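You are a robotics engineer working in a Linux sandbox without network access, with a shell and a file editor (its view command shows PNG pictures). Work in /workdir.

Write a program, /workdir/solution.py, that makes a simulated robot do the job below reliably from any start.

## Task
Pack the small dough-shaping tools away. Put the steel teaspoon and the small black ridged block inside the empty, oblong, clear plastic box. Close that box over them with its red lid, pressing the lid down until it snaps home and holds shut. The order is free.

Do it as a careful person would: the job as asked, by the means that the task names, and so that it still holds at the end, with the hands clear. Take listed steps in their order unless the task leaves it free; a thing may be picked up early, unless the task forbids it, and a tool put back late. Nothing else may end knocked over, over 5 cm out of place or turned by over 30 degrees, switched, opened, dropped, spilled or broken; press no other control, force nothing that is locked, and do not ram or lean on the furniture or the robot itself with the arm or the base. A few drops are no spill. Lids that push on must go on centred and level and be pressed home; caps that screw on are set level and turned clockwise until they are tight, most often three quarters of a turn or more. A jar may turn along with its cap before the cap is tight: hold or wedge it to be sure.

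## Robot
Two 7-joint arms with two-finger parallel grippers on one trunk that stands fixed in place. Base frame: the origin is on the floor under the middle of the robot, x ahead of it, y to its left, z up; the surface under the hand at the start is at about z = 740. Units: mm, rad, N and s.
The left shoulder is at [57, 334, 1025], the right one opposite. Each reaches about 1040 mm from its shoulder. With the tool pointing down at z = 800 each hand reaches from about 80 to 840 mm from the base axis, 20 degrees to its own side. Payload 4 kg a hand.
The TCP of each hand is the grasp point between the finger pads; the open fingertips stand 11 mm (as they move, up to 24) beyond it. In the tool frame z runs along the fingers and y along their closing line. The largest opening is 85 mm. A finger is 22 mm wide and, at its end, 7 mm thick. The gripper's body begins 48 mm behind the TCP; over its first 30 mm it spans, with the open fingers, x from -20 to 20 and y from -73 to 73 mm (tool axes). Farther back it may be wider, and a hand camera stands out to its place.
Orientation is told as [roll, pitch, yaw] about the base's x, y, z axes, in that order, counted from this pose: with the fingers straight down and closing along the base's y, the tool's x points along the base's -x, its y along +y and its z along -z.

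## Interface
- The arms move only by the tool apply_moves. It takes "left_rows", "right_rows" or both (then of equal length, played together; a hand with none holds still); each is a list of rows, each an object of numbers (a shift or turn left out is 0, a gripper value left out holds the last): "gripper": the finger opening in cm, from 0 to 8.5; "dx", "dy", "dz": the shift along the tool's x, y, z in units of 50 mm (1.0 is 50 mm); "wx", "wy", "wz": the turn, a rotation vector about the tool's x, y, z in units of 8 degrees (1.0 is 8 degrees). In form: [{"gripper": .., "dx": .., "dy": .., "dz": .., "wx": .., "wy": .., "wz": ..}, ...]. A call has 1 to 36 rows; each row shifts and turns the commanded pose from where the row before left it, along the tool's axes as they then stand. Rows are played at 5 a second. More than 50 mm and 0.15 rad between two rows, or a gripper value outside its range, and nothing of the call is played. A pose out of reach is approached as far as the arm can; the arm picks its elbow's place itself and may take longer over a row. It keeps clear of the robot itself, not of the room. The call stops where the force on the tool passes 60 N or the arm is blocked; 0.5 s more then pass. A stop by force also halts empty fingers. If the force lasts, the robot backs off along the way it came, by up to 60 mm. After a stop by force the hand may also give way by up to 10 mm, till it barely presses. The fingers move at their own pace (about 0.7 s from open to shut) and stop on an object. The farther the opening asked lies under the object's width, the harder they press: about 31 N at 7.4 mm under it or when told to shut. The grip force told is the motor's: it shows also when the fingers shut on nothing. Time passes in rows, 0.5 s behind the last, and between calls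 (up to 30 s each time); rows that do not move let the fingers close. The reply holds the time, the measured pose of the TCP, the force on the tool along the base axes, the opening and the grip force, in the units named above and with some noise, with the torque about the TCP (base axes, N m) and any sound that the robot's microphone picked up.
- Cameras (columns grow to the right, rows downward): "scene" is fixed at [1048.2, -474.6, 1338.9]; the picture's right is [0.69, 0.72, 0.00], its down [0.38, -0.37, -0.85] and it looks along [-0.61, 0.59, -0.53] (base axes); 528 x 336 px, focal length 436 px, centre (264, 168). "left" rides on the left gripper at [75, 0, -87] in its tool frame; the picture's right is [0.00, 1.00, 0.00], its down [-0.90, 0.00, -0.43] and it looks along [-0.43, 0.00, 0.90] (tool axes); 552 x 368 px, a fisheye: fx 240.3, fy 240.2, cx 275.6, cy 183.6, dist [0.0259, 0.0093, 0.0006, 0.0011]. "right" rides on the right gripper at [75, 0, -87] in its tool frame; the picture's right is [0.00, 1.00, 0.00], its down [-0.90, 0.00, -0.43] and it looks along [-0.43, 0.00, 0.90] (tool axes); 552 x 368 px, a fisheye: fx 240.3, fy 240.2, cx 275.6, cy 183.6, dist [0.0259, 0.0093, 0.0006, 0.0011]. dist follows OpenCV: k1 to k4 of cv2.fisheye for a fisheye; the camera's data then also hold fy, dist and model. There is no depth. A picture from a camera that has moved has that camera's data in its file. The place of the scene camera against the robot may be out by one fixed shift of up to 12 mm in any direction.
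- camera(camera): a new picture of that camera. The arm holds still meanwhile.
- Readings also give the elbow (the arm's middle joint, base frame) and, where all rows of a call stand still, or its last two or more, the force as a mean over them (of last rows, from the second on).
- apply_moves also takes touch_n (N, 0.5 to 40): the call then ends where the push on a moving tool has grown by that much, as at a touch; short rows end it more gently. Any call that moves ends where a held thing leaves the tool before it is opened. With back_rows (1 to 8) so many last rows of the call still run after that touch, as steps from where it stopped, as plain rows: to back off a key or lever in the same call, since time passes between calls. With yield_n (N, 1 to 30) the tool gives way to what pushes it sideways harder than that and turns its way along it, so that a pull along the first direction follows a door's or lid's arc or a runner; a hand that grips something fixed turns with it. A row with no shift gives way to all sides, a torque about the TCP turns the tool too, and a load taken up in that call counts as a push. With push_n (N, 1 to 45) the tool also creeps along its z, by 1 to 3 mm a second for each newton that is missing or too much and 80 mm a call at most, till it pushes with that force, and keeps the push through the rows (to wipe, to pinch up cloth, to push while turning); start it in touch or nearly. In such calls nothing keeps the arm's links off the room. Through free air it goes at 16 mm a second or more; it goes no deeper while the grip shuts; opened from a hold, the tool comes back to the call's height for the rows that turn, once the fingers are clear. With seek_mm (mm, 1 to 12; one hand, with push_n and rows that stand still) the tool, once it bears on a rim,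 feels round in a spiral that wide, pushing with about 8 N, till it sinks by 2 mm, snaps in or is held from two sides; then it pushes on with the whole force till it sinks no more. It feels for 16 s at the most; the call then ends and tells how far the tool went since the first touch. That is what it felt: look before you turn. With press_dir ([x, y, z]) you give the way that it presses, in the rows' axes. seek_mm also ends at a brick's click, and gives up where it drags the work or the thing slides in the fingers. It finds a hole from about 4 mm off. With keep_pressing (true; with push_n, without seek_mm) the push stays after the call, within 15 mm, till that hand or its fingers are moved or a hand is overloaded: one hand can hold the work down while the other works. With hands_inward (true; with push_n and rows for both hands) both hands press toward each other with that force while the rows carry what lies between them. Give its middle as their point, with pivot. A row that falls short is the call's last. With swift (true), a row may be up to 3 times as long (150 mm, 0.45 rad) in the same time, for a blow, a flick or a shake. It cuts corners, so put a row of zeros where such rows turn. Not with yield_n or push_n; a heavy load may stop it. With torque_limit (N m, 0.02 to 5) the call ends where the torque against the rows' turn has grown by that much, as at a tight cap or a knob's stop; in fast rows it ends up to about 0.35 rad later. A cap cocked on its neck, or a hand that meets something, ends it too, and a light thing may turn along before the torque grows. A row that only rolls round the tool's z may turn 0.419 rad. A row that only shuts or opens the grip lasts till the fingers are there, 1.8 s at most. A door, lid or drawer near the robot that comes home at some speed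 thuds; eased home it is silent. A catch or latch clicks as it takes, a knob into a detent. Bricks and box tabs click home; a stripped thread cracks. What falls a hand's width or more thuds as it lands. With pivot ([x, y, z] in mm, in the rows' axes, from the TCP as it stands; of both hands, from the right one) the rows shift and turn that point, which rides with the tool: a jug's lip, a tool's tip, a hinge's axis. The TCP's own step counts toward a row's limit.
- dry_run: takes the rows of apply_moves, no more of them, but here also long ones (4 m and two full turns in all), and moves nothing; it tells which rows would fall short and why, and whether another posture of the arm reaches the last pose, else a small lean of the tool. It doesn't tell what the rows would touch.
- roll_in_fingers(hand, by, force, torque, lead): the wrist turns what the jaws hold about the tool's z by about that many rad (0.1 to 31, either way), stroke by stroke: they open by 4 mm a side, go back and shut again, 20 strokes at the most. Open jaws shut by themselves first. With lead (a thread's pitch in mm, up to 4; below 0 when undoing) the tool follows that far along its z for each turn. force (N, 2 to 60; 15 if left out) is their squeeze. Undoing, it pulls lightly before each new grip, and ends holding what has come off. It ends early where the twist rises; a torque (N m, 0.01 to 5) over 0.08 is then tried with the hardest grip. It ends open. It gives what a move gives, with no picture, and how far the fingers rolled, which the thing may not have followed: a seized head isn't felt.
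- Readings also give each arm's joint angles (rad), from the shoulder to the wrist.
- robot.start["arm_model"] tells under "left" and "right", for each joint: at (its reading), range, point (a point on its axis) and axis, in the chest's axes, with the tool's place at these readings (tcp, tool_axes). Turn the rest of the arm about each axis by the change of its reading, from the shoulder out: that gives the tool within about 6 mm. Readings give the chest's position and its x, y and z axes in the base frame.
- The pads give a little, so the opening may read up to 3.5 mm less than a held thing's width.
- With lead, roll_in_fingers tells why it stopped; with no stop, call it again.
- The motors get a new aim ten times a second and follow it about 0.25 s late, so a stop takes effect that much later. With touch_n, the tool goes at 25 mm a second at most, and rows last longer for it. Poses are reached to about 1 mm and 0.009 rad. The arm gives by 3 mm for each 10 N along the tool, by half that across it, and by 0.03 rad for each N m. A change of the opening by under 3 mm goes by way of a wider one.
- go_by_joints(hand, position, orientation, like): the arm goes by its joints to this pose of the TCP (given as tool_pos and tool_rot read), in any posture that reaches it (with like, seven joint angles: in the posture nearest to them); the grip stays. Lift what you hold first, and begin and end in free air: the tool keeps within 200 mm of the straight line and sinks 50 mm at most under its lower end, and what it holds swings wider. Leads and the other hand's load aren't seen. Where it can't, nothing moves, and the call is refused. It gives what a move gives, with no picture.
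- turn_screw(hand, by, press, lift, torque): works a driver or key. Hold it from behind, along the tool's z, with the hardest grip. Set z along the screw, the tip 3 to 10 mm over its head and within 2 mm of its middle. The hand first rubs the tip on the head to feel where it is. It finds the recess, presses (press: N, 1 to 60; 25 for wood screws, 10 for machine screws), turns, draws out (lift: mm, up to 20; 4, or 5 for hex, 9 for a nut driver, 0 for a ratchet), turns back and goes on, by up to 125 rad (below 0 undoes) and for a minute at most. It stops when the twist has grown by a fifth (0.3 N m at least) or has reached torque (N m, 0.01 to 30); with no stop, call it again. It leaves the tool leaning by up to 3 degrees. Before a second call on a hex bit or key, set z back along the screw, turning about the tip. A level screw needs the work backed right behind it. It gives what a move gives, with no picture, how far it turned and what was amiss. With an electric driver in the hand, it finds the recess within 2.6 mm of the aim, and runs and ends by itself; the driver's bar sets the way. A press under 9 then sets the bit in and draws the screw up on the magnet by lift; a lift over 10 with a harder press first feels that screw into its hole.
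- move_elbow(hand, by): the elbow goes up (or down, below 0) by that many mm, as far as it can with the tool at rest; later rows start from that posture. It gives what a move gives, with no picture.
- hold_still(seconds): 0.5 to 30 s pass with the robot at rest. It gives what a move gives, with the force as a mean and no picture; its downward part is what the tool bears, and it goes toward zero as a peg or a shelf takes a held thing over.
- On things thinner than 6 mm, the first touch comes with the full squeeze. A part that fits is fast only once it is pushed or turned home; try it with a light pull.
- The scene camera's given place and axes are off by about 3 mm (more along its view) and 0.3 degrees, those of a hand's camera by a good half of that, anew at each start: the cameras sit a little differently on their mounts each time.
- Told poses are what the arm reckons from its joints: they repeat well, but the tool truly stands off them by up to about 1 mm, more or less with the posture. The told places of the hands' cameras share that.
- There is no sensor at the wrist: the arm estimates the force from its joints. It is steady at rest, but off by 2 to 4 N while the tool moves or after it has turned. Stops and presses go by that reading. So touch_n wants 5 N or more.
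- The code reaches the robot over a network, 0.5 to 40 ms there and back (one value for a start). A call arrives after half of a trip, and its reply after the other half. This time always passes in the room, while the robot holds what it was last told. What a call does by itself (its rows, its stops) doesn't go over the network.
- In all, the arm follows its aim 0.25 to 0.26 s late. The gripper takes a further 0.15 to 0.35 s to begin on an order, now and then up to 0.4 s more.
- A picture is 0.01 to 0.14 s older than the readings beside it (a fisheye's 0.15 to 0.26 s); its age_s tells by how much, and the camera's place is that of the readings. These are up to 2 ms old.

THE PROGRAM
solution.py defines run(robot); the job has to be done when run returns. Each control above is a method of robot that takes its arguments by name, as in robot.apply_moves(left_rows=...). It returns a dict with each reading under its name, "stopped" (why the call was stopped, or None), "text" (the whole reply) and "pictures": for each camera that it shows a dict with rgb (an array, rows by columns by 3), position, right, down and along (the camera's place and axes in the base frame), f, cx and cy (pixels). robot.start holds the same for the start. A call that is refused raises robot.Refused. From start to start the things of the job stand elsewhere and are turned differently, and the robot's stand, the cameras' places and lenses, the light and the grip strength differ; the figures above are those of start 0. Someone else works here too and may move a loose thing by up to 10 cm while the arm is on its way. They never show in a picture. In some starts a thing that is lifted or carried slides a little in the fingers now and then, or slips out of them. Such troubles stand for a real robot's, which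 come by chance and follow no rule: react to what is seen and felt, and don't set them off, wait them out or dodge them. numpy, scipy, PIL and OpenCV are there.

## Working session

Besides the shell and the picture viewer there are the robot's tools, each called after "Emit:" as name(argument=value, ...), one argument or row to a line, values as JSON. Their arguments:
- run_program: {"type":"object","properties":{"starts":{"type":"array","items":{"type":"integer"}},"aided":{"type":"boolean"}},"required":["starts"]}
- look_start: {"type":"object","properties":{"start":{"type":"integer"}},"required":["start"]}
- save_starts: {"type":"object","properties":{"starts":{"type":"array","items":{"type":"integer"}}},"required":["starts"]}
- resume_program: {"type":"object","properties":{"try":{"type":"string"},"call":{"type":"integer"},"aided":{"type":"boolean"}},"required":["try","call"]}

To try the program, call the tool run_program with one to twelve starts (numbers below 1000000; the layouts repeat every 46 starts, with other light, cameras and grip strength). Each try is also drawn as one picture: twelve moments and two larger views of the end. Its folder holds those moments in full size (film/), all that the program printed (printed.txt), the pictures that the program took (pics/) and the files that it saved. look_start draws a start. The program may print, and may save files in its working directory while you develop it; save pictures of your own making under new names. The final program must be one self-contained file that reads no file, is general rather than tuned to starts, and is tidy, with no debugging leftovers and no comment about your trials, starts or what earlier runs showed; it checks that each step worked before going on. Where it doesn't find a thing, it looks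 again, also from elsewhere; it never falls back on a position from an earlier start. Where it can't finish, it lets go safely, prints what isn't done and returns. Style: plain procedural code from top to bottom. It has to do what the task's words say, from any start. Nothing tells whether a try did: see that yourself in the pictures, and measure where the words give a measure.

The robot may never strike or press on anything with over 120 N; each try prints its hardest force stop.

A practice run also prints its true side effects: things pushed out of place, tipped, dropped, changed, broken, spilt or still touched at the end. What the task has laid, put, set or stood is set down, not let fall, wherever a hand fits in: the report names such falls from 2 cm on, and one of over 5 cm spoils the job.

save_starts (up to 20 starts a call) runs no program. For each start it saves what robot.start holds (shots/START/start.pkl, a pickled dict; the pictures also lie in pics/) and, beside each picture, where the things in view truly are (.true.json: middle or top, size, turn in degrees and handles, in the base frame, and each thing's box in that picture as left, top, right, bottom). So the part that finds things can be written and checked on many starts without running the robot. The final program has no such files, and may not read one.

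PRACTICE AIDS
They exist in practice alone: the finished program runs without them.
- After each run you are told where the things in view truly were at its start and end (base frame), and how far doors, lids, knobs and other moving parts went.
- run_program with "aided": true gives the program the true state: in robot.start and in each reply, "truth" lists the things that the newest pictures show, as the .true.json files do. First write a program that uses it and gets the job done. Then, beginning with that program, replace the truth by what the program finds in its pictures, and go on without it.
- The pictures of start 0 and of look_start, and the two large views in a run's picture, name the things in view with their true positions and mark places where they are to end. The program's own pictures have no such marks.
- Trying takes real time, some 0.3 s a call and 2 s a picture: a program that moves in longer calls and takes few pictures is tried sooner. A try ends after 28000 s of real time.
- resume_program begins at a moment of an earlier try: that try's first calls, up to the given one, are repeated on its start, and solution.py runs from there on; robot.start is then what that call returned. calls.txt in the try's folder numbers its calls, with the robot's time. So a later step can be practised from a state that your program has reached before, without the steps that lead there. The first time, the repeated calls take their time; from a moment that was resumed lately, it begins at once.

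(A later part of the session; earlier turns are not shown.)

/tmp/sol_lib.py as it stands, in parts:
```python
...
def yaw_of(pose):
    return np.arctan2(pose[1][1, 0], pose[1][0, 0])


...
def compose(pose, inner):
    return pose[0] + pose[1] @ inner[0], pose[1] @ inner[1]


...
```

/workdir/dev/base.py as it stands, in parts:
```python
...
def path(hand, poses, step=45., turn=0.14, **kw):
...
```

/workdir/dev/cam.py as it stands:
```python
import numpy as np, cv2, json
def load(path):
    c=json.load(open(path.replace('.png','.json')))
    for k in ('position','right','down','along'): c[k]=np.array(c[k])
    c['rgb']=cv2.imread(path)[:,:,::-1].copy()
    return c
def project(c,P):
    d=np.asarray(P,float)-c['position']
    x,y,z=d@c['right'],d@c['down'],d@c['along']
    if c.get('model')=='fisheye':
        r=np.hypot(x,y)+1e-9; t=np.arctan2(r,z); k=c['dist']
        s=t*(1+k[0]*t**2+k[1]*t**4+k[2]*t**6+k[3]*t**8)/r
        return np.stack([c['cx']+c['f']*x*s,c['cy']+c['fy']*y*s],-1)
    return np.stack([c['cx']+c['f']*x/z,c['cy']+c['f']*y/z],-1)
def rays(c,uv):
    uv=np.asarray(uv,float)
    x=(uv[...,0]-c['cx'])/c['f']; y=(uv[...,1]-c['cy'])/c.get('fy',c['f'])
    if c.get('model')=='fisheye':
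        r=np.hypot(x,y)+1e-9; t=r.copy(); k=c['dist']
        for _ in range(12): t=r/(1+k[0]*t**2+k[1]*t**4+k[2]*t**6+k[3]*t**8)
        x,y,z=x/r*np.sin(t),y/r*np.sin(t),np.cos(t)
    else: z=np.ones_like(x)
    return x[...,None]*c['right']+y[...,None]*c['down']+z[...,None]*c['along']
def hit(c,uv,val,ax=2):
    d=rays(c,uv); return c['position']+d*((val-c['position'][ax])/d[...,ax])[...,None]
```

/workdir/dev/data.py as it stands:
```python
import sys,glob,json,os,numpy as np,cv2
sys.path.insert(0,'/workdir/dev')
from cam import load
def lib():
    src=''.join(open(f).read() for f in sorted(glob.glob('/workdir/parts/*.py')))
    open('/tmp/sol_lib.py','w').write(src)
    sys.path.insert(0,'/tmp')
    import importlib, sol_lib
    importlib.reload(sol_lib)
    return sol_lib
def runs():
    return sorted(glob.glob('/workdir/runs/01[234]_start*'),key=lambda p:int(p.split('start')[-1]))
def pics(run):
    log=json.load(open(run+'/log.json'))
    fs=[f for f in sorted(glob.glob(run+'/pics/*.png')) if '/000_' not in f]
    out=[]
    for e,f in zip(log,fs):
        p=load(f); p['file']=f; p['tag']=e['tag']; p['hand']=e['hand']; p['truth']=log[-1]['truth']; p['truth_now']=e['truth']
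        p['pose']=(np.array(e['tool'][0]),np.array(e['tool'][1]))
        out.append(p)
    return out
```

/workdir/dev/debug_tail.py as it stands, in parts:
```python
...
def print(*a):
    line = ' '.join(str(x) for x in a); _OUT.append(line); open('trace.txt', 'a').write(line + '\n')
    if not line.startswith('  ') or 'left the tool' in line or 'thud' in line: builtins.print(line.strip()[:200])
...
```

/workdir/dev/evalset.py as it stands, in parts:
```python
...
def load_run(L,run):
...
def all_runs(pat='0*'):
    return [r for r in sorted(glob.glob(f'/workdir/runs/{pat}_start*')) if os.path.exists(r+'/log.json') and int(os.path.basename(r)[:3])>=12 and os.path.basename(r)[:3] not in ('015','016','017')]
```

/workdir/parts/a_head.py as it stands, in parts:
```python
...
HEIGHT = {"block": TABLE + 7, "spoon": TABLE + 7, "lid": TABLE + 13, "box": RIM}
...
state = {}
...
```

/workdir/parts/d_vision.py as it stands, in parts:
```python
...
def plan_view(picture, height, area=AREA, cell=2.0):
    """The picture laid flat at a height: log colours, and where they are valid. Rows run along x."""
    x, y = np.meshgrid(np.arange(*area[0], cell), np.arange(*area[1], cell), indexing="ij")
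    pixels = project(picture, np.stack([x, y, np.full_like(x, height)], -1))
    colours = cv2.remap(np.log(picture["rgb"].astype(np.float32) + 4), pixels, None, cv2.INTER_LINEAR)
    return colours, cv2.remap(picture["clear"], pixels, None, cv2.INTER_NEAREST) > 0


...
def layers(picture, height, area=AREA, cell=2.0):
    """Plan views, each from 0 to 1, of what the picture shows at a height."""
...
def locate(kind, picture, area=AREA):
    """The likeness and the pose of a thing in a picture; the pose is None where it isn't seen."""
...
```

```bash
cd /workdir && cat parts/g_task.py
```

```text
# ---------------------------------------------------------------- handling

def touch(kind, shift):
    """Set the fingertips on a thing. Returns the hand, and its pose there."""
    plan = pressing_plan(kind, shift)
    if plan is None:
        raise Setback(f"no hand gets at the {kind}")
    hand, pose, opening = plan
    travel(hand, within_reach(hand, raised(pose, max(40.0, 845 - pose[0][2]))))
    set_opening(hand, opening)
    height = touch_down(hand, pose, 20, 10)
    if height is None or abs(height) > 9:
        raise Setback(f"the fingertips missed the {kind}")
    return hand, raised(pose, height)


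def slide(kind, shift):
    """Press on a thing with the fingertips and slide it over the table. Returns the hand."""
    hand, pose = touch(kind, shift)
    pressed = raised(pose, -4)
    move(hand, [pressed], step=4.0)
    move(hand, [(pressed[0] + shift, pressed[1])], step=8.0)
    rise(hand)
    return hand


def grip(hand, kind, pose):
    set_opening(hand, 0.0)
    state["held"] = {"hand": hand, "kind": kind, "from": pose, "in hand": compose(inverse(pose), state["things"][kind])}
    check_hold()


def check_hold():
    hand, kind = state["held"]["hand"], state["held"]["kind"]
    width = float(reading(hand, "grip_width"))
    if not -4.5 < width - GRIP[kind][1] < 5 or reading(hand, "grasp_force") < 5:
        raise Setback(f"the {kind} is not in the grip, which reads {width:.1f} mm")


def take(hand, kind, pose):
    travel(hand, within_reach(hand, raised(pose, 80)), height=845.0)
    set_opening(hand, GRIP[kind][0])
    if (touch_down(hand, pose, 25) or 0) > 3:
        raise Setback(f"the fingers landed on the {kind}")
    grip(hand, kind, pose)


def release():
    """Open the holding hand, and note where that leaves the thing."""
    held, state["held"] = state["held"], None
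    hand, kind = held["hand"], held["kind"]
    place = compose(measured(hand), held["in hand"])
    state["things"][kind] = np.r_[place[0][:2], HEIGHT[kind]], turn(UP * yaw_of(place))
    set_opening(hand, min(OPEN, max(GRIP[kind][2], float(reading(hand, "grip_width")) + 8)))


def let_go():
    """Set down what a hand holds where it came from, and raise the hands."""
    held = state["held"]
    if held:
        hand = held["hand"]
        try:
            if reading(hand, "grip_width") > 1.5 and np.linalg.norm(state["aim"][hand][0] - held["from"][0]) > 5:
                rise(hand)
                travel(hand, within_reach(hand, raised(held["from"], 70)), step=25.0)
                touch_down(hand, held["from"], 45)
        except Setback as setback:
            print(f"While setting the {held['kind']} down: {setback}")
        release()
    for hand in HANDS:
        if state["aim"][hand][0][2] < 835:
            rise(hand)


def carry_box(shift):
    """Pinch a wall of the box and carry it, just off the table. Returns the hand."""
    hand, pose = carrying_plan(shift)
    take(hand, "box", pose)
    end = pose[0] + shift, pose[1]
    move(hand, [raised(pose, 8), raised(end, 8), end], step=8.0)
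    release()
    rise(hand)
    return hand


def shift_thing(kind, shift):
    """Carry the open box, or slide another thing, and look where it has got to."""
    before = state["things"][kind]
    hand = carry_box(shift) if kind == "box" else slide(kind, shift)
    state["things"][kind] = before[0] + shift, before[1]
    with_box = kind == "box" or (kind == "lid" and lid_is_on())
    look_closely(hand, kind)
    if with_box:
        state["box shift"] += (state["things"][kind][0] - before[0]) * [1, 1, 0]


def rearrange(kinds):
    """Shift one of these things, or the box, so that one hand reaches both."""
    kind = rearranging_plan(kinds)[0]
    if look_closely(nearest_hand(kind), kind):
        shift_thing(*rearranging_plan(kinds))


# ---------------------------------------------------------------- the job

def hover_over_box(hand, kind, pitch, flip):
    """Carry a tool over the box and look at the box again. Returns the pose that lays the tool in."""
    for height in (845.0, 845.0, 900.0, 845.0):
        pose = laying_pose(hand, kind, pitch, flip)
        if pose is None:
            raise Setback("the box is out of reach")
        travel(hand, within_reach(hand, (np.r_[pose[0][:2], height], pose[1])), height=845.0, step=25.0)
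        check_hold()
        before, found = state["things"]["box"], spot("box", look(hand))
        if found is not None:
            state["things"]["box"] = found
            pose = laying_pose(hand, kind, pitch, flip)
            if pose is not None and apart(before, found) < 12:
                return pose
    raise Setback("the box is not where it was")


def put_in(kind, hand, pitch, flip, box_flip):
    """Take a tool from the table and lay it in the box."""
    steady = look_closely(hand, kind, swing_and_azimuth(taking_pose(hand, kind, pitch, flip)[1])[1])
    pose = taking_pose(hand, kind, pitch, flip)
    if not steady or pose is None:
        return
    take(hand, kind, pose)
    rise(hand)
    pose = hover_over_box(hand, kind, pitch, box_flip)
    move(hand, [within_reach(hand, raised(pose, 840 - pose[0][2]))], step=15.0)
    height = touch_down(hand, pose, 825 - pose[0][2], 4)
    check_hold()
    if (height or 0) > 18:
        raise Setback(f"the {kind} did not go down into the box")
    release()
    rise(hand)
    check_packed(kind)


def pack_tools():
    """One round at getting the tools into the box; True once both lie there."""
    left = [kind for kind in TOOLS if kind not in state["packed"]]
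    for kind in left:
        plan = packing_plan(kind)
        if plan is not None:
            put_in(kind, *plan)
            return False
    if left:
        rearrange(sorted(left, key=lambda kind: state["things"][kind][0][0]))
    return not left


def take_lid(hand):
    """Square the lid by a push on its tab, then pinch the tab's side edges."""
    lid = state["things"]["lid"]
    travel(hand, within_reach(hand, raised(tab_pose(lid, 106), 80)), height=850.0)
    set_opening(hand, 40.0)
    if touch_down(hand, tab_pose(lid, 106), 25) is not None:
        raise Setback("the fingers met something beside the lid")
    move(hand, [tab_pose(lid, 91), tab_pose(lid, 93)], step=2.5)
    set_opening(hand, GRIP["lid"][0])
    pose = tab_pose(lid, 87.5)
    move(hand, [pose], step=2.0)
    state["things"]["lid"] = compose(pose, LID_IN_HAND)
    state["snapped"] = False
    grip(hand, "lid", pose)


def look_past_lid(hand, direction):
    """With the lid in the hand, make sure that the box still stands where it was measured."""
    views = side_views(hand, direction)[:2]
    for view in views:
        travel(hand, view, height=865.0, step=25.0)
        found = spot("box", look(hand))
        if found is not None and apart(found, state["things"]["box"]) < 14:
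            return
    if views:
        raise Setback("the box is not where it was")


def lay_lid(hand):
    """Take the lid from the table and hook it onto the box."""
    things = state["things"]
    measure(hand, "box")
    measure(hand, "lid")
    direction = hook_direction(hand)
    if direction is None or not can_take_lid(hand, things["lid"]):
        return
    take_lid(hand)
    state["lid from"] = hand, state["held"]["from"]
    first_sight = lid_in_hand(hand)
    move(hand, [raised(state["aim"][hand], 20)], step=5.0)
    look_past_lid(hand, direction)
    travel(hand, raised(hook_poses(direction)[0], 25), height=865.0, step=25.0)
    check_hold()
    in_hand = compose(compose(lid_in_hand(hand), inverse(first_sight)), LID_IN_HAND)
    poses = hook_poses(direction, in_hand)
    move(hand, poses[:1], step=15.0)
    move(hand, poses[1:2], step=8.0)
    move(hand, poses[2:], step=3.0)
    check_hold()
    lid_in_hand(hand)
    if touch_down(hand, poses[-1], 0, 12) is None:
        raise Setback("the box is not under the lid")
    lid_in_hand(hand)
    release()
    things["lid"] = things["box"][0] + 7 * heading(direction), turn(UP * direction)
    move(hand, [(poses[-1][0] - 12 * heading(direction), poses[-1][1])], step=4.0)
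    rise(hand)


def press_lid():
    """Press on the middle of the lid, harder and harder. True if it snaps home."""
    hand, pose = touch("lid", np.zeros(3))
    for depth in (8, 14, 20, 26):
        follow(hand, [raised(pose, -depth)], step=3.0)
        if state["snapped"]:
            break
    rise(hand)
    return state["snapped"]


def take_lid_off():
    """Lift a lid that sits badly off the box, and lay it back on the table."""
    hand, place = state["lid from"]
    measure(hand, "lid")
    take_lid(hand)
    state["held"]["from"] = place
    raise Setback("the lid did not snap")


def shut_box():
    """One round at shutting the box; True once the lid has snapped home."""
    if not lid_is_on():
        able = [hand for hand in hands_for("lid") if can_take_lid(hand, state["things"]["lid"])]
        if able:
            lay_lid(able[-1])
        else:
            rearrange(["lid"])
    elif look_closely(nearest_hand("lid"), "lid") and lid_is_on():
        if press_lid():
            return True
        take_lid_off()
    return False


def return_box():
    """One round at sliding the shut box back to where it stood; True once it is there."""
    distance = np.linalg.norm(state["box shift"])
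    if distance < 25:
        return True
    if look_closely(nearest_hand("lid"), "lid"):
        shift_thing("lid", -state["box shift"] * (1 - 10 / distance))
    return False


def run(robot):
    chest = np.array(robot.start["chest position"])
    state.update({"robot": robot, "reply": robot.start, "things": {}, "packed": [], "held": None, "snapped": False,
                  "box shift": np.zeros(3), "busy": set(HANDS), "opening": dict.fromkeys(HANDS, OPEN),
                  "shoulder": {hand: chest + robot.start["arm_model"][hand]["point"][1] for hand in HANDS}})
    state["aim"] = {hand: measured(hand) for hand in HANDS}
    steps = [("finding the things", lambda: survey(["box", "lid", "spoon", "block"])),
             ("putting the spoon and the block in the box", pack_tools),
             ("shutting the box", shut_box),
             ("sliding the box back", return_box)]
    for name, step in steps:
        unsure = False
        for _ in range(16):
            try:
                if unsure and name != steps[0][0]:
                    take_stock()
                unsure = False
                if step():
                    break
            except (Setback, robot.Refused) as setback:
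                print(f"While {name}: {setback}")
                let_go()
                unsure = True
        else:
            print("Not done:", name)
            break
    for hand in list(state["busy"]):
        rest(hand)
```

```bash
cd /workdir && cat dev/debug_tail.py dev/faults.py dev/show_n.py; sed -n 1,200p runs/027_start23/trace.txt | cut -c1-220
```

```text
# ================================================================ DEBUG WRAPPER
import json, time, pickle
np.set_printoptions(precision=1, suppress=True, linewidth=200)
_N = {'block': 'small ridged block', 'spoon': 'teaspoon', 'lid': 'lid', 'box': 'food box'}
_T = {}; _LOG = []
def _truth(r):
    for t in r.get('truth') or []:
        if 'centre' in t: _T[t['name']] = t
def _err(kind, pose):
    t = _T.get(_N[kind])
    if pose is None or t is None: return f"{kind} None (true {t and t['centre']})"
    m = 360 if kind in ('spoon', 'lid') else 180
    return f"{kind} at {pose[0]} yaw {np.degrees(yaw_of(pose)):.0f} err {(pose[0]-t['centre'])[:2]} {(np.degrees(yaw_of(pose))-t['yaw']+m/2)%m-m/2:.1f} truez {t['centre'][2]} tilt {t['tilt']}"
class _R:
    def __init__(s, r): s.r = r; s.start = r.start; s.Refused = r.Refused; s.n = 0; _truth(r.start)
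    def __getattr__(s, name):
        f = getattr(s.r, name)
        def g(**kw):
            s.n += 1
            r = f(**kw); _truth(r)
            heard = [l for l in r['text'].split('\n') if 'heard' in l or 'sound' in l]
            h = 'left' if 'left_rows' in kw else 'right'
            if r.get('stopped') or heard: print(f"      #{s.n} t={r.get('clock')} {h} stop={str(r['stopped']).replace('the force on the tool changed by as much as was asked','TOUCH').split(';')[0][11:90]} {heard} F={r[h+'_contact_force']} w={r[h+'_grip_width']}")
            if name == 'camera':
                h = kw['camera']
                _LOG.append(dict(n=s.n, hand=h, truth=dict(_T), pos=list(reading(h,'tool_pos')), rot=list(reading(h,'tool_rot')), width=float(reading(h,'grip_width')), held=state['held'] and [state['held']['kind'], state['held']['in hand'][0].tolist(), state['held']['in hand'][1].tolist()], things={k: [v[0].tolist(), v[1].tolist()] for k, v in state['things'].items()}))
                json.dump(_LOG, open('log.json', 'w'))
            return r
        return g
def _wrap(name, after):
    f = globals()[name]
    def g(*a, **k):
        r = f(*a, **k); after(r, *a, **k); return r
    globals()[name] = g
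def _p(*a): print(f"  #{state['robot'].n}", *a)
_wrap('survey', lambda r, kinds: [_p('survey', _err(k, state['things'][k])) for k in kinds] + [_p('edge', near_edge())])
_wrap('spot', lambda r, kind, p: _p('spot', _err(kind, r)))
_wrap('measure', lambda r, hand, kind: _p('MEASURE', hand, _err(kind, state['things'][kind])))
_wrap('packing_plan', lambda r, kind: r and _p('plan', kind, r))
_wrap('rearranging_plan', lambda r, kinds: _p('rearrange', kinds, r))
_wrap('lid_in_hand', lambda r, hand: _p('in hand', r[0], np.degrees(Rotation.from_matrix(r[1]@LID_IN_HAND[1].T).as_rotvec()), 'F', reading(hand,'contact_force'), 'dz %.1f'%(measured(hand)[0][2]-state['aim'][hand][0][2]), 'lid z %.1f'%compose(measured(hand),r)[0][2], _err('lid',compose(measured(hand),r))))
_wrap('shift_thing', lambda r, kind, s: _p('shifted', kind, s, 'box shift', state['box shift']))
_wrap('touch', lambda r, kind, s: _p('touch', kind, r[0], 'lean %.0f' % np.degrees(np.arccos(min(1,-r[1][1][2, 2])))))
_wrap('touch_down', lambda r, hand, *a: _p('touch_down', r, 'z %.1f' % measured(hand)[0][2], 'w', reading(hand, 'grip_width')))
_wrap('grip', lambda r, hand, kind, p: _p('grip', hand, kind, reading(hand, 'grip_width')))
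_wrap('shows_in_box', lambda r, kind, p: _p('in box', kind, r))
import builtins
_OUT = []
def print(*a):
    line = ' '.join(str(x) for x in a); _OUT.append(line); open('trace.txt', 'a').write(line + '\n')
    if not line.startswith('  ') or 'left the tool' in line or 'thud' in line: builtins.print(line.strip()[:200])
def _flush(): pass
_run = run
def run(robot):
    t0 = time.process_time()
    _run(_R(robot))
    _flush()
    print('END clock', state['reply'].get('clock'), 'calls', state['robot'].n, 'cpu %.0f' % (time.process_time() - t0))


# ================================================================ FAULT INJECTION (practice only)
_FAULTS = os_faults = FAULTLIST
_rng = None; _F = {}
_run2 = run
def run(robot):
    global _rng
    _rng = np.random.default_rng(int(robot.start['pictures']['scene']['rgb'][::7, ::7].sum()) + SEED)
    _F.update(name=_FAULTS[_rng.integers(len(_FAULTS))], left=1, u=_rng.random())
    _run2(robot)
def _offset(kind, lo, hi):
    a, d = _rng.uniform(0, 2*np.pi), _rng.uniform(lo, hi)
    v = heading(a) * d; p = state['things'][kind]
    state['things'][kind] = p[0] + v, p[1]
    _F['left'] -= 1; print(f"FAULT #{state['robot'].n} {_F['name']}: {kind} believed off by {v @ p[1]} (own axes)")
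_play = play
def play(hand, rows, **o):
    h = state['held']
    if _F['left'] and h and _F['name'].startswith('drop ' + h['kind']) and len(rows) > 1 and measured(hand)[0][2] > 785:
        goal = state['aim'][hand]; now = measured(hand)
        d = [gap('box', state['things']['box'], compose((now[0] + (goal[0]-now[0])*s, goal[1] if s > .5 else now[1]), h['in hand'])[0]) for s in np.linspace(0, 1, len(rows))]
        limit = {'near': -30 + 80*_F['u'], 'far': 60 + 150*_F['u']}[_F['name'].split()[2]]
        hit = [i for i, v in enumerate(d) if v < limit]
        if hit:
            i = max(0, hit[0] - 1); rows = [dict(r) for r in rows]; rows[i]['gripper'] = min(8.5, GRIP[h['kind']][1]/10 + 2.5)
            _F['left'] -= 1; print(f"FAULT #{state['robot'].n} {_F['name']} at gap {d[hit[0]]:.0f}")
            _play(hand, rows[:i+3], **o); _play(hand, [{}]*3); _play(hand, [{'gripper': 0}])
            state['aim'][hand] = measured(hand)
            return 'the held thing left the tool (injected)'
    return _play(hand, rows, **o)
_hover = hover_over_box
def hover_over_box(hand, kind, pitch, flip):
    pose = _hover(hand, kind, pitch, flip)
    if _F['left'] and _F['name'] == 'box off ' + kind:
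        before = state['things']['box'][0]; _offset('box', 25, 100)
        return pose[0] + state['things']['box'][0] - before, pose[1]
    return pose
_past = look_past_lid
def look_past_lid(hand, direction):
    _past(hand, direction)
    if _F['left'] and _F['name'] == 'box off lid': _offset('box', 15, 100)
    if _F['left'] and _F['name'] == 'box nudged lid': _offset('box', 5, 14)
_take_lid = take_lid
def take_lid(hand):
    if _F['left'] and _F['name'] == 'lid off': _offset('lid', 10, 70)
    return _take_lid(hand)
_take = take
def take(hand, kind, pose):
    if _F['left'] and _F['name'] == kind + ' off':
        before = state['things'][kind][0]; _offset(kind, 12, 50); pose = pose[0] + state['things'][kind][0] - before, pose[1]
    return _take(hand, kind, pose)
# usage: show_n.py kind run:n ...   draws the picture of call n, truth outline green, clear mask dimmed
import sys; sys.path.insert(0,'/workdir/dev')
from evalset import *
L=lib(); ims=[]; kind=sys.argv[1]
for a in sys.argv[2:]:
    run,n=a.split(':')
    p=[p for p in load_run(L,'/workdir/runs/'+run) if p['n']==int(n)][0]
    im=p['rgb'][:,:,::-1].copy(); im[p['clear']==0]=im[p['clear']==0]*0.6+30
    t=p['truth'].get(kind)
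    if t:
        z={'box':801,'lid':t['centre'][2]+5}.get(kind,t['centre'][2])
        for q in L.project(p,L.footprint(kind,(np.r_[t['centre'][:2],z],L.turn(L.UP*np.radians(t['yaw']))))): cv2.circle(im,tuple(int(v) for v in q),1,(0,255,0),-1)
        x,y,_=t['centre']
        if not p['held']: print(a,'lean %.0f'%np.degrees(np.arccos(-p['pose'][1][2,2])),'locate',L.locate(kind,p,((x-220,x+220),(y-220,y+220)))[0] if L.state.setdefault('things',{}) is not None else 0)
    cv2.putText(im,a,(5,15),0,0.45,(0,255,255)); ims.append(im)
while len(ims)%2: ims.append(ims[0]*0)
cv2.imwrite('/tmp/m.png',np.vstack([np.hstack(ims[i:i+2]) for i in range(0,len(ims),2)]))
  #15 survey box at [686.9 306.  801. ] yaw 53 err [1.9 1. ] -0.2 truez 770.0 tilt 0
  #15 survey lid at [ 733.3 -171.9  753. ] yaw -90 err [ 3.3 -1.9] 0.1 truez 753.0 tilt 3
  #15 survey spoon at [860.  372.2 747. ] yaw -23 err [4.  1.2] 2.1 truez 747.0 tilt 0
  #15 survey block at [707.7 468.2 747. ] yaw 42 err [2.7 2.2] -0.3 truez 746.0 tilt 0
  #15 edge 554.0
  #15 plan block ('left', 0.0, 1, 1)
  #17 spot block at [704.9 468.2 747. ] yaw 44 err [-0.1  2.2] 2.4 truez 746.0 tilt 0
      #21 t=51.7 left stop=row 7 (left hand): TOUCH [] F=[0.9, 0.5, 1.2] w=80.4
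  #21 touch_down 4.780772785440149 z 765.3 w 80.4
While putting the spoon and the block in the box: the fingers landed on the block
  #25 spot lid at [ 732.2 -171.   753. ] yaw -90 err [ 2.2 -1. ] 0.1 truez 753.0 tilt 3
  #29 spot box at [686.8 306.5 801. ] yaw 53 err [1.8 1.5] -0.2 truez 770.0 tilt 0
  #31 spot block at [748.2 505.5 747. ] yaw 35 err [1.2 1.5] -3.8 truez 746.0 tilt 0
  #33 spot spoon at [856.3 372.2 747. ] yaw -27 err [0.3 1.2] -1.8 truez 747.0 tilt 0
  #33 plan block ('left', 0.0, 1, 1)
  #35 spot block at [746.8 506.5 747. ] yaw 38 err [-0.2  2.5] -1.3 truez 746.0 tilt 0
  #39 touch_down None z 759.1 w 80.4
  #40 grip left block 60.4
  #43 spot box at [686.3 304.2 801. ] yaw 53 err [ 1.3 -0.8] -0.3 truez 770.0 tilt 0
      #46 t=89.7 left stop=row 17 (left hand): TOUCH [] F=[-0.1, 0.7, 1.6] w=60.4
  #46 touch_down -1.2192272145598508 z 763.3 w 60.4
  #51 spot box at [687.  306.3 801. ] yaw 53 err [2.  1.3] -0.3 truez 770.0 tilt 0
  #51 spot block None (true [688.0, 302.0, 750.0])
  #51 in box block True
  #51 plan spoon ('left', 0.35, 0, 0)
  #53 spot spoon at [856.  373.7 747. ] yaw -24 err [-0.   2.7] 0.8 truez 747.0 tilt 0
  #57 touch_down None z 768.6 w 35.9
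  #58 grip left spoon 6.8
  #61 spot box at [693.  317.4 801. ] yaw 53 err [ 8.  12.4] -0.2 truez 770.0 tilt 0
  #63 spot box None (true [685.0, 305.0, 770.0])
  #65 spot box at [709.1 339.2 801. ] yaw 53 err [24.1 34.2] 0.1 truez 770.0 tilt 0
  #67 spot box None (true [685.0, 305.0, 770.0])
While putting the spoon and the block in the box: the box is not where it was
  #71 touch_down None z 768.9 w 6.8
  #76 spot lid at [ 733.  -170.7  753. ] yaw -90 err [ 3.  -0.7] 0.1 truez 753.0 tilt 3
  #80 spot box at [686.7 306.5 801. ] yaw 53 err [1.7 1.5] -0.2 truez 770.0 tilt 0
  #82 spot spoon at [858.4 373.8 747. ] yaw -25 err [1.4 1.8] -0.4 truez 747.0 tilt 0
  #82 plan spoon ('left', 0.35, 0, 0)
  #84 spot spoon at [859.7 373.7 747. ] yaw -24 err [2.7 1.7] 0.9 truez 747.0 tilt 0
  #88 touch_down None z 769.2 w 35.9
  #89 grip left spoon 6.5
  #92 spot box at [695.3 320.4 801. ] yaw 53 err [10.3 15.4] -0.4 truez 770.0 tilt 0
  #94 spot box None (true [685.0, 305.0, 770.0])
  #96 spot box None (true [685.0, 305.0, 770.0])
  #98 spot box None (true [685.0, 305.0, 770.0])
While putting the spoon and the block in the box: the box is not where it was
  #102 touch_down None z 769.2 w 6.5
  #107 spot lid at [ 732.4 -171.2  753. ] yaw -90 err [ 2.4 -1.2] 0.0 truez 753.0 tilt 3
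  #111 spot box at [686.7 306.6 801. ] yaw 53 err [1.7 1.6] -0.2 truez 770.0 tilt 0
  #113 spot spoon at [855.3 375.7 747. ] yaw -26 err [-1.7  2.7] -0.9 truez 747.0 tilt 5
  #113 plan spoon ('left', 0.35, 0, 0)
  #115 spot spoon at [855.6 376.2 747. ] yaw -25 err [-1.4  3.2] 0.4 truez 747.0 tilt 5
  #119 touch_down None z 768.6 w 35.5
  #120 grip left spoon 6.5
  #123 spot box at [694.5 319.2 801. ] yaw 53 err [ 9.5 14.2] -0.3 truez 770.0 tilt 0
  #125 spot box None (true [685.0, 305.0, 770.0])
  #127 spot box at [709.  338.9 801. ] yaw 53 err [24.  33.9] -0.4 truez 770.0 tilt 0
  #129 spot box None (true [685.0, 305.0, 770.0])
While putting the spoon and the block in the box: the box is not where it was
  #133 touch_down None z 768.9 w 6.5
  #138 spot lid at [ 732.7 -171.1  753. ] yaw -90 err [ 2.7 -1.1] 0.1 truez 753.0 tilt 3
  #142 spot box at [686.6 306.7 801. ] yaw 53 err [1.6 1.7] -0.1 truez 770.0 tilt 0
  #144 spot spoon at [858.6 376.  747. ] yaw -26 err [0.6 2. ] -1.1 truez 747.0 tilt 0
  #144 plan spoon ('left', 0.35, 0, 0)
  #146 spot spoon at [860.5 375.5 747. ] yaw -24 err [2.5 1.5] 1.0 truez 747.0 tilt 0
  #150 touch_down None z 768.9 w 36.9
  #151 grip left spoon 6.5
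  #154 spot box at [683.9 304.8 801. ] yaw 53 err [-1.1 -0.2] -0.4 truez 770.0 tilt 0
  #157 touch_down None z 787.8 w 6.5
  #162 spot box at [684.4 303.6 801. ] yaw 53 err [1.4 1.6] -0.3 truez 770.0 tilt 0
  #162 spot spoon None (true [685.0, 301.0, 757.0])
  #162 in box spoon True
  #162 rearrange ['lid'] ('lid', array([-75.,  45.,   0.]))
  #165 spot lid at [ 732.7 -170.8  753. ] yaw -90 err [ 2.7 -0.8] 0.1 truez 753.0 tilt 3
  #165 rearrange ['lid'] ('lid', array([-75.,  45.,   0.]))
      #169 t=266.6 right stop=row 7 (right hand): TOUCH [] F=[-1.0, 0.3, 1.8] w=40.5
  #169 touch_down 0.8582890270257622 z 782.0 w 40.5
  #169 touch lid right lean 0
  #175 spot lid at [ 659.  -130.6  753. ] yaw -90 err [ 2.  -0.6] -0.2 truez 753.0 tilt 3
  #175 shifted lid [-75.  45.   0.] box shift [0. 0. 0.]
  #178 spot box at [684.4 300.7 801. ] yaw 53 err [ 1.4 -1.3] -0.3 truez 770.0 tilt 0
  #180 spot box at [681.1 303.9 801. ] yaw 52 err [-1.9  1.9] -0.5 truez 770.0 tilt 0
  #180 MEASURE left box at [682.7 302.3 801. ] yaw 53 err [-0.3  0.3] -0.4 truez 770.0 tilt 0
  #182 spot lid at [ 657.1 -129.   753. ] yaw -90 err [0.1 1. ] -0.3 truez 753.0 tilt 3
  #184 spot lid at [ 657.8 -132.3  753. ] yaw -90 err [ 0.8 -2.3] -0.3 truez 753.0 tilt 3
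  #184 MEASURE left lid at [ 657.5 -130.7  753. ] yaw -90 err [ 0.5 -0.7] -0.3 truez 753.0 tilt 3
  #188 touch_down None z 767.2 w 40.1
  #192 grip left lid 50.0
  #193 in hand [93.2 -0.3  4.6] [0.9 0.4 0.7] F [ 1.4 -0.5 -0.6] dz -1.4 lid z 757.0 lid at [ 659.1 -138.   757. ] yaw -91 err [ 1.1 -0. ] -0.2 truez 755.0 tilt 3
  #196 spot box None (true [683.0, 302.0, 770.0])
  #198 spot box at [687.8 301.2 801. ] yaw 52 err [ 4.8 -0.8] -0.6 truez 770.0 tilt 0
FAULT #198 drop lid near at gap -26
While shutting the box: the left hand stopped short: the held thing left the tool (injected)
  #205 spot lid None (true [677.0, 278.0, 807.0])
  #207 spot lid None (true [677.0, 278.0, 807.0])
  #209 spot lid at [677.5 279.5 801. ] yaw 50 err [0.5 1.5] -0.6 truez 807.0 tilt 10
  #211 spot lid None (true [677.0, 278.0, 807.0])
  #213 spot lid at [678.8 278.1 801. ] yaw 51 err [1.8 0.1] -0.3 truez 807.0 tilt 10
      #217 t=344.8 left stop=row 7 (left hand): TOUCH [] F=[-0.2, -0.4, 1.2] w=0.0
  #217 touch_down 5.463647914983312 z 836.2 w 0.0
  #217 touch lid left lean 0
  #225 spot lid at [675.1 278.8 801. ] yaw 50 err [-0.9  0.8] -0.4 truez 807.0 tilt 10
  #227 spot lid at [677.3 277.1 801. ] yaw 49 err [ 1.3 -0.9] -0.7 truez 807.0 tilt 10
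  #227 MEASURE left lid at [676.2 277.9 801. ] yaw 49 err [ 0.2 -0.1] -0.5 truez 807.0 tilt 10
  #231 touch_down None z 811.3 w 40.5
  #235 grip left lid 51.1
While shutting the box: the lid did not snap
      #239 t=387.8 left stop=row 12 (left hand): TOUCH [] F=[-0.7, 0.1, 2.9] w=51.1
  #239 touch_down 6.0050471227555136 z 773.8 w 51.1
  #244 spot lid at [ 660.7 -137.4  753. ] yaw -91 err [ 1.7 -0.4] -0.1 truez 753.0 tilt 3
  #248 spot box at [680.8 304.5 801. ] yaw 53 err [1.8 1.5] -0.0 truez 770.0 tilt 0
  #250 spot box at [678.4 304.4 801. ] yaw 53 err [-0.6  1.4] -0.2 truez 770.0 tilt 0
  #252 spot box at [680.7 302.5 801. ] yaw 53 err [ 1.7 -0.5] 0.0 truez 770.0 tilt 0
  #252 MEASURE left box at [679.5 303.5 801. ] yaw 53 err [0.5 0.5] -0.1 truez 770.0 tilt 0
  #254 spot lid at [ 660.2 -138.8  753. ] yaw -91 err [ 1.2 -1.8] -0.4 truez 753.0 tilt 3
  #256 spot lid at [ 658.6 -135.9  753. ] yaw -91 err [-0.4  1.1] -0.4 truez 753.0 tilt 3
  #256 MEASURE left lid at [ 659.4 -137.4  753. ] yaw -91 err [ 0.4 -0.4] -0.4 truez 753.0 tilt 3
  #260 touch_down None z 768.2 w 40.5
  #264 grip left lid 50.0
  #265 in hand [92.2 -1.2  7.2] [0.7 0.5 0.2] F [0.6 0.3 2.2] dz -0.2 lid z 755.4 lid at [ 659.9 -142.   755.4] yaw -92 err [0.9 0. ] -0.7 truez 753.0 tilt 3
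  #268 spot box at [679.5 305.2 801. ] yaw 53 err [0.5 2.2] 0.2 truez 770.0 tilt 0
  #270 in hand [92.4 -1.2  7.4] [-0.4  0.5  0.1] F [0.9 0.4 2.5] dz -1.1 lid z 889.5 lid at [659.8 279.9 889.5] yaw 53 err [-1.2  0.9] -0.3 truez 888.0 tilt 22
  #274 in hand [92.5 -1.2  7.4] [-0.4  0.6  0.1] F [-0.8 -1.7  0.8] dz -0.8 lid z 804.0 lid at [682.3 310.2 804. ] yaw 53 err [-0.7  1.2] -0.4 truez 802.0 tilt 1
      #276 t=457.2 left stop=row 3 (left hand): TOUCH [] F=[0.4, 1.4, 1.3] w=50.0
  #276 touch_down -2.865008468021074 z 809.5 w 50.0
  #277 in hand [92.3 -1.3  7.2] [-0.4  0.6  0.2] F [0.4 1.4 1.3] dz 0.0 lid z 803.2 lid at [683.  309.5 803.2] yaw 53 err [-1.   0.5] -0.4 truez 801.0 tilt 1
  #283 spot lid at [684.4 309.8 801. ] yaw 53 err [1.4 0.8] -0.1 truez 801.0 tilt 0
      #287 t=471.3 left stop=row 8 (left hand): TOUCH [] F=[0.4, -0.9, 1.3] w=0.0
  #287 touch_down -1.336352085016756 z 829.4 w 0.0
  #287 touch lid left lean 0
      #289 t=473.3 left stop= ['heard: snap'] F=[-4.2, -0.5, 19.2] w=0.0
END clock 477.1 calls 291 cpu 30
```

```bash
cd /workdir && python dev/show_n.py box 027_start23:61 027_start23:63 027_start23:65 027_start23:67 027_start23:154 027_start23:43
```

```text
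(no output)
```

View /tmp/m.png

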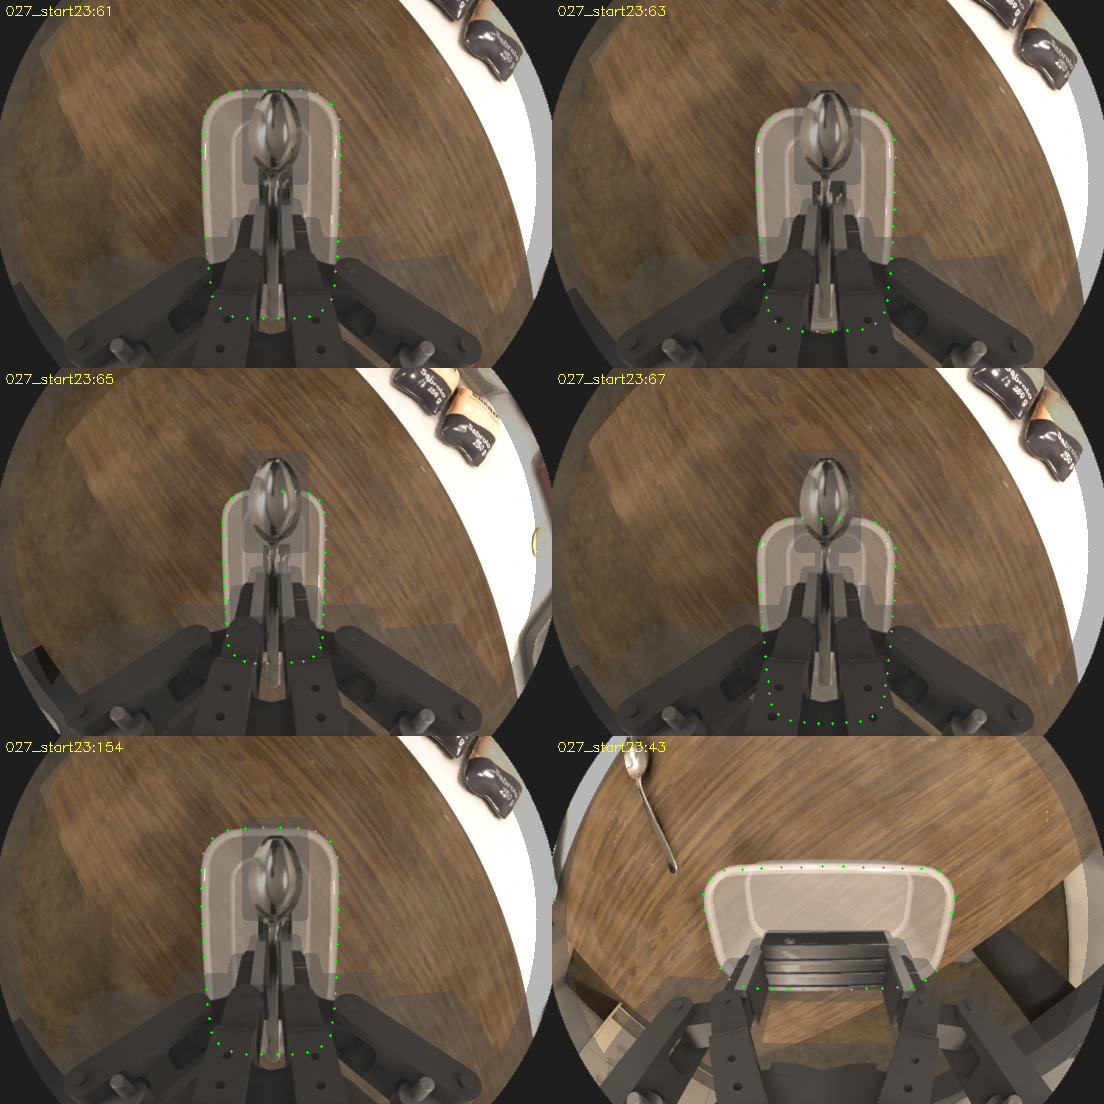

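```bash
cd /workdir && cat dev/evalset.py dev/t_box.py; grep -h -A1 "grip .* spoon" runs/027_*/trace.txt | grep "spot box"; nproc
```

```text
import sys; sys.path.insert(0,'/workdir/dev')
from data import *
from scipy.spatial.transform import Rotation
N={'block':'small ridged block','spoon':'teaspoon','lid':'lid','box':'food box'}
def load_run(L,run):
    log=json.load(open(run+'/log.json'))
    fs=[f for f in sorted(glob.glob(run+'/pics/*.png'),key=lambda f:int(os.path.basename(f).split('_')[0])) if '/000_' not in f]
    for e,f in zip(log,fs):
        if 'tool' in e: pose=(np.array(e['tool'][0]),np.array(e['tool'][1])); w=85; held=None
        else: pose=(np.array(e['pos']),Rotation.from_euler('xyz',e['rot']).as_matrix()@L.TOOL_DOWN); w=e['width']; held=e['held']
        if isinstance(held,str): continue
        p=L.prepare(load(f),pose,w); p['whole']=p['clear'].copy()
        if held: L.cover(p,L.BULK[held[0]],L.compose(pose,(np.array(held[1]),np.array(held[2]))))
        T=dict(log[-1]['truth']) if 'tool' in e else {}
        T.update(e['truth'])
        p.update(file=f,pose=pose,held=held,truth={k:T[n] for k,n in N.items() if n in T},tag=e.get('tag'),n=e.get('n'),hand=e['hand'],things=e.get('things'),run=os.path.basename(run))
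        yield p
def all_runs(pat='0*'):
    return [r for r in sorted(glob.glob(f'/workdir/runs/{pat}_start*')) if os.path.exists(r+'/log.json') and int(os.path.basename(r)[:3])>=12 and os.path.basename(r)[:3] not in ('015','016','017')]
import sys,time; sys.path.insert(0,'/workdir/dev')
from evalset import *
from multiprocessing import Pool
import pickle
cv2.setNumThreads(1)
L=lib()
def job(r):
    out=[]
    for p in load_run(L,r):
        t=p['truth'].get('box')
        if t is None: continue
        if 'lid' in p['truth'] and p['truth']['lid']['centre'][2]>785 and not (p['held'] and p['held'][0]=='lid'): continue
        v=L.layers(p,L.RIM)
        true=np.r_[t['centre'][:2],np.radians(t['yaw'])]
        seen=L.under(v,'seen',[true],L.outline(158,86,20)[0]).mean()
        sc,pl=L.search('box',p,L.AREA,L.RIM)
        e=np.array([999,999,0.]) if pl is None else np.r_[pl[:2]-true[:2],(np.degrees(pl[2])-t['yaw']+90)%180-90]
        steps=np.array(list(L.itertools.product(range(-4,5,2),repeat=3)))*[1,1,0.01]
        out.append(dict(run=p['run'],file=p['file'],seen=seen,sc=sc,e=e,true=L.likeness('box',v,true+steps).max(),held=p['held'] and p['held'][0],d=np.linalg.norm(p['position']-np.r_[true[:2],801]),tag=p['tag']))
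    return out
if __name__=='__main__':
    with Pool(2) as P: R=sum(P.map(job,all_runs(*sys.argv[1:]),1),[])
    pickle.dump(R,open('/tmp/R.pkl','wb'))
    ok=lambda r:np.hypot(*r['e'][:2])<9 and abs(r['e'][2])<6
    f=lambda r:f"{r['file'][14:]} sc {r['sc']:.2f} true {r['true']:.2f} seen {r['seen']:.2f} d {r['d']:.0f} e {np.round(r['e'])} {r['held']}"
    print(len(R),'false top'); [print('  ',f(r)) for r in sorted((r for r in R if not ok(r)),key=lambda r:-r['sc'])[:12]]
    print('close low'); [print('  ',f(r)) for r in sorted((r for r in R if r['d']<260 and r['seen']>0.6),key=lambda r:r['true'])[:10]]
    print('survey best',sorted([(round(max([r['sc'] for r in R if r['run']==s and r['tag']=='survey' and ok(r)]+[0]),2),s[9:]) for s in {r['run'] for r in R if r['tag']}])[:8])
  #44 spot box at [705.7 -55.5 801. ] yaw 14 err [-2.3 -1.5] 0.2 truez 770.0 tilt 0
  #44 spot box at [591.  139.7 801. ] yaw 0 err [1.  0.7] -0.6 truez 770.0 tilt 0
  #42 spot box at [694.3  13.3 801. ] yaw 109 err [ 2.3 -0.7] 0.6 truez 770.0 tilt 0
  #42 spot box at [584.4 188.1 801. ] yaw 97 err [ 3.4 -1.9] 0.4 truez 770.0 tilt 0
  #24 spot box at [724.1 184.9 801. ] yaw 57 err [0.1 0.9] 0.3 truez 770.0 tilt 0
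  #61 spot box at [693.  317.4 801. ] yaw 53 err [ 8.  12.4] -0.2 truez 770.0 tilt 0
  #92 spot box at [695.3 320.4 801. ] yaw 53 err [10.3 15.4] -0.4 truez 770.0 tilt 0
  #123 spot box at [694.5 319.2 801. ] yaw 53 err [ 9.5 14.2] -0.3 truez 770.0 tilt 0
  #154 spot box at [683.9 304.8 801. ] yaw 53 err [-1.1 -0.2] -0.4 truez 770.0 tilt 0
  #42 spot box at [741.8  97.1 801. ] yaw 88 err [-0.2  2.1] -0.4 truez 770.0 tilt 0
  #79 spot box at [781.3 138.6 801. ] yaw 57 err [0.3 1.6] 0.6 truez 770.0 tilt 0
  #36 spot box at [709.7 -54.5 801. ] yaw 167 err [-0.3 -0.5] 0.1 truez 770.0 tilt 0
  #42 spot box at [709.8 132.2 801. ] yaw 154 err [ 0.8 -1.8] 0.3 truez 770.0 tilt 0
  #39 spot box at [640.5 -51.3 801. ] yaw -1 err [-0.5 -1.3] -0.2 truez 770.0 tilt 0
  #62 spot box at [692.8  57.4 801. ] yaw 147 err [-2.2  2.4] 0.2 truez 770.0 tilt 0
2
```

```bash
cd /workdir && cat > dev/t_boxloc.py <<'EOF'
import sys,time; sys.path.insert(0,'/workdir/dev')
from evalset import *
from multiprocessing import Pool
cv2.setNumThreads(1)
L=lib(); L.state['things']={}
def job(r):
    out=[]
    for p in load_run(L,r):
        t=p['truth'].get('box')
        if t is None or not p['held']: continue
        if 'lid' in p['truth'] and p['truth']['lid']['centre'][2]>785 and not (p['held'] and p['held'][0]=='lid'): continue
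        x,y,_=t['centre']
        if np.linalg.norm(p['position']-np.r_[x,y,801])>300: continue
        if p['held'][0]=='lid' and np.hypot(*(L.compose(p['pose'],L.LID_IN_HAND)[0][:2]-[x,y]))<60: continue
        sc,pose=L.locate('box',p,((x-220,x+220),(y-220,y+220)))
        e=None if pose is None else np.r_[pose[0][:2]-[x,y],(np.degrees(L.yaw_of(pose))-t['yaw']+90)%180-90]
        out.append((p['run'],p['n'],p['held'][0],sc,e))
    return out
if __name__=='__main__':
    with Pool(2) as P: R=sum(P.map(job,all_runs(*sys.argv[1:]),1),[])
    for k in ('block','spoon','lid'):
        E=[np.hypot(*r[4][:2]) for r in R if r[2]==k and r[4] is not None]
        print(k,len(E),'median %.1f'%np.median(E),'max %.1f'%max(E))
    for r in R:
        if r[4] is None or np.hypot(*r[4][:2])>5: print(r[:3],'%.2f'%r[3],None if r[4] is None else np.round(r[4],1))
EOF
cat dev/data.py | head -30; time python dev/t_boxloc.py '02[67]'
```

```text
import sys,glob,json,os,numpy as np,cv2
sys.path.insert(0,'/workdir/dev')
from cam import load
def lib():
    src=''.join(open(f).read() for f in sorted(glob.glob('/workdir/parts/*.py')))
    open('/tmp/sol_lib.py','w').write(src)
    sys.path.insert(0,'/tmp')
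    import importlib, sol_lib
    importlib.reload(sol_lib)
    return sol_lib
def runs():
    return sorted(glob.glob('/workdir/runs/01[234]_start*'),key=lambda p:int(p.split('start')[-1]))
def pics(run):
    log=json.load(open(run+'/log.json'))
    fs=[f for f in sorted(glob.glob(run+'/pics/*.png')) if '/000_' not in f]
    out=[]
    for e,f in zip(log,fs):
        p=load(f); p['file']=f; p['tag']=e['tag']; p['hand']=e['hand']; p['truth']=log[-1]['truth']; p['truth_now']=e['truth']
        p['pose']=(np.array(e['tool'][0]),np.array(e['tool'][1]))
        out.append(p)
    return out
block 36 median 1.9 max 3.6
spoon 43 median 2.0 max 41.5
lid 29 median 1.9 max 4.9
('026_start10', 95, 'lid') 0.00 None
('026_start11', 101, 'lid') 0.00 None
('026_start13', 104, 'lid') 0.00 None
('026_start17', 95, 'lid') 0.00 None
('026_start5', 70, 'lid') 0.00 None
('026_start6', 135, 'lid') 0.00 None
('026_start7', 90, 'lid') 0.00 None
('026_start9', 109, 'lid') 0.00 None
('027_start18', 70, 'lid') 0.00 None
('027_start18', 138, 'lid') 0.00 None
('027_start20', 101, 'lid') 0.00 None
('027_start23', 61, 'spoon') 0.26 [ 8.8 13.4 -0.3]
('027_start23', 63, 'spoon') 0.21 None
('027_start23', 65, 'spoon') 0.29 [15.2 22.3 -0.1]
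('027_start23', 67, 'spoon') 0.08 None
('027_start23', 92, 'spoon') 0.27 [ 8.6 13.2 -0.3]
('027_start23', 94, 'spoon') 0.20 None
('027_start23', 96, 'spoon') 0.25 None
('027_start23', 98, 'spoon') 0.21 None
('027_start23', 123, 'spoon') 0.28 [ 9.5 14.2 -0.2]
('027_start23', 125, 'spoon') 0.21 None
('027_start23', 127, 'spoon') 0.28 [24.  33.8 -0.3]
('027_start23', 129, 'spoon') 0.09 None
('027_start23', 196, 'lid') 0.00 None
('027_start24', 81, 'lid') 0.00 None
('027_start24', 86, 'lid') 0.00 None
('027_start24', 90, 'lid') 0.06 None
('027_start24', 93, 'lid') 0.05 None
('027_start24', 161, 'lid') 0.00 None
('027_start24', 164, 'lid') 0.01 None
('027_start26', 143, 'lid') 0.00 None
('027_start27', 120, 'lid') 0.00 None
('027_start28', 83, 'lid') 0.00 None
('027_start28', 155, 'lid') 0.00 None
('027_start29', 95, 'lid') 0.00 None
('027_start29', 163, 'lid') 0.00 None
('027_start46', 113, 'lid') 0.00 None
real	0m20.307s
user	0m38.804s
sys	0m0.693s
```

```bash
cd /workdir && cat > dev/show_layers.py <<'EOF'
# usage: show_layers.py kind run:n ...
import sys; sys.path.insert(0,'/workdir/dev')
from evalset import *
L=lib(); rows=[]; kind=sys.argv[1]
for a in sys.argv[2:]:
    run,n=a.split(':')
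    p=[p for p in load_run(L,'/workdir/runs/'+run) if p['n']==int(n)][0]
    x,y,z=p['truth'][kind]['centre']; area=((x-130,x+130),(y-130,y+130)); h=L.HEIGHT[kind]
    v=L.layers(p,h,area); c,_=L.plan_view(p,h,area)
    ims=[np.clip(np.exp(c)-4,0,255).astype(np.uint8)[:,:,::-1]]+[np.dstack([(v[k]*255).astype(np.uint8)]*3) for k in ({'box':('seen','rim','grey','wood','pale'),'lid':('seen','red','grey','wood','thing')}.get(kind,('seen','steel','thing','wood','grey')))]
    rows.append(cv2.resize(np.hstack(ims),None,fx=1.6,fy=1.6)); print(a,p['wood'],p['mat'])
cv2.imwrite('/tmp/m.png',np.vstack(rows))
EOF
python dev/show_layers.py box 027_start23:61 027_start23:154 027_start23:196 027_start23:43
```

```text
027_start23:61 [4.786928  4.5532303 4.257391 ] 1.0024257
027_start23:154 [4.779306  4.5458508 4.2497997] 1.0097218
027_start23:196 [4.720992 4.54422  4.33015 ] 0.96271753
027_start23:43 [4.972744  4.7306986 4.4160757] 1.1
```

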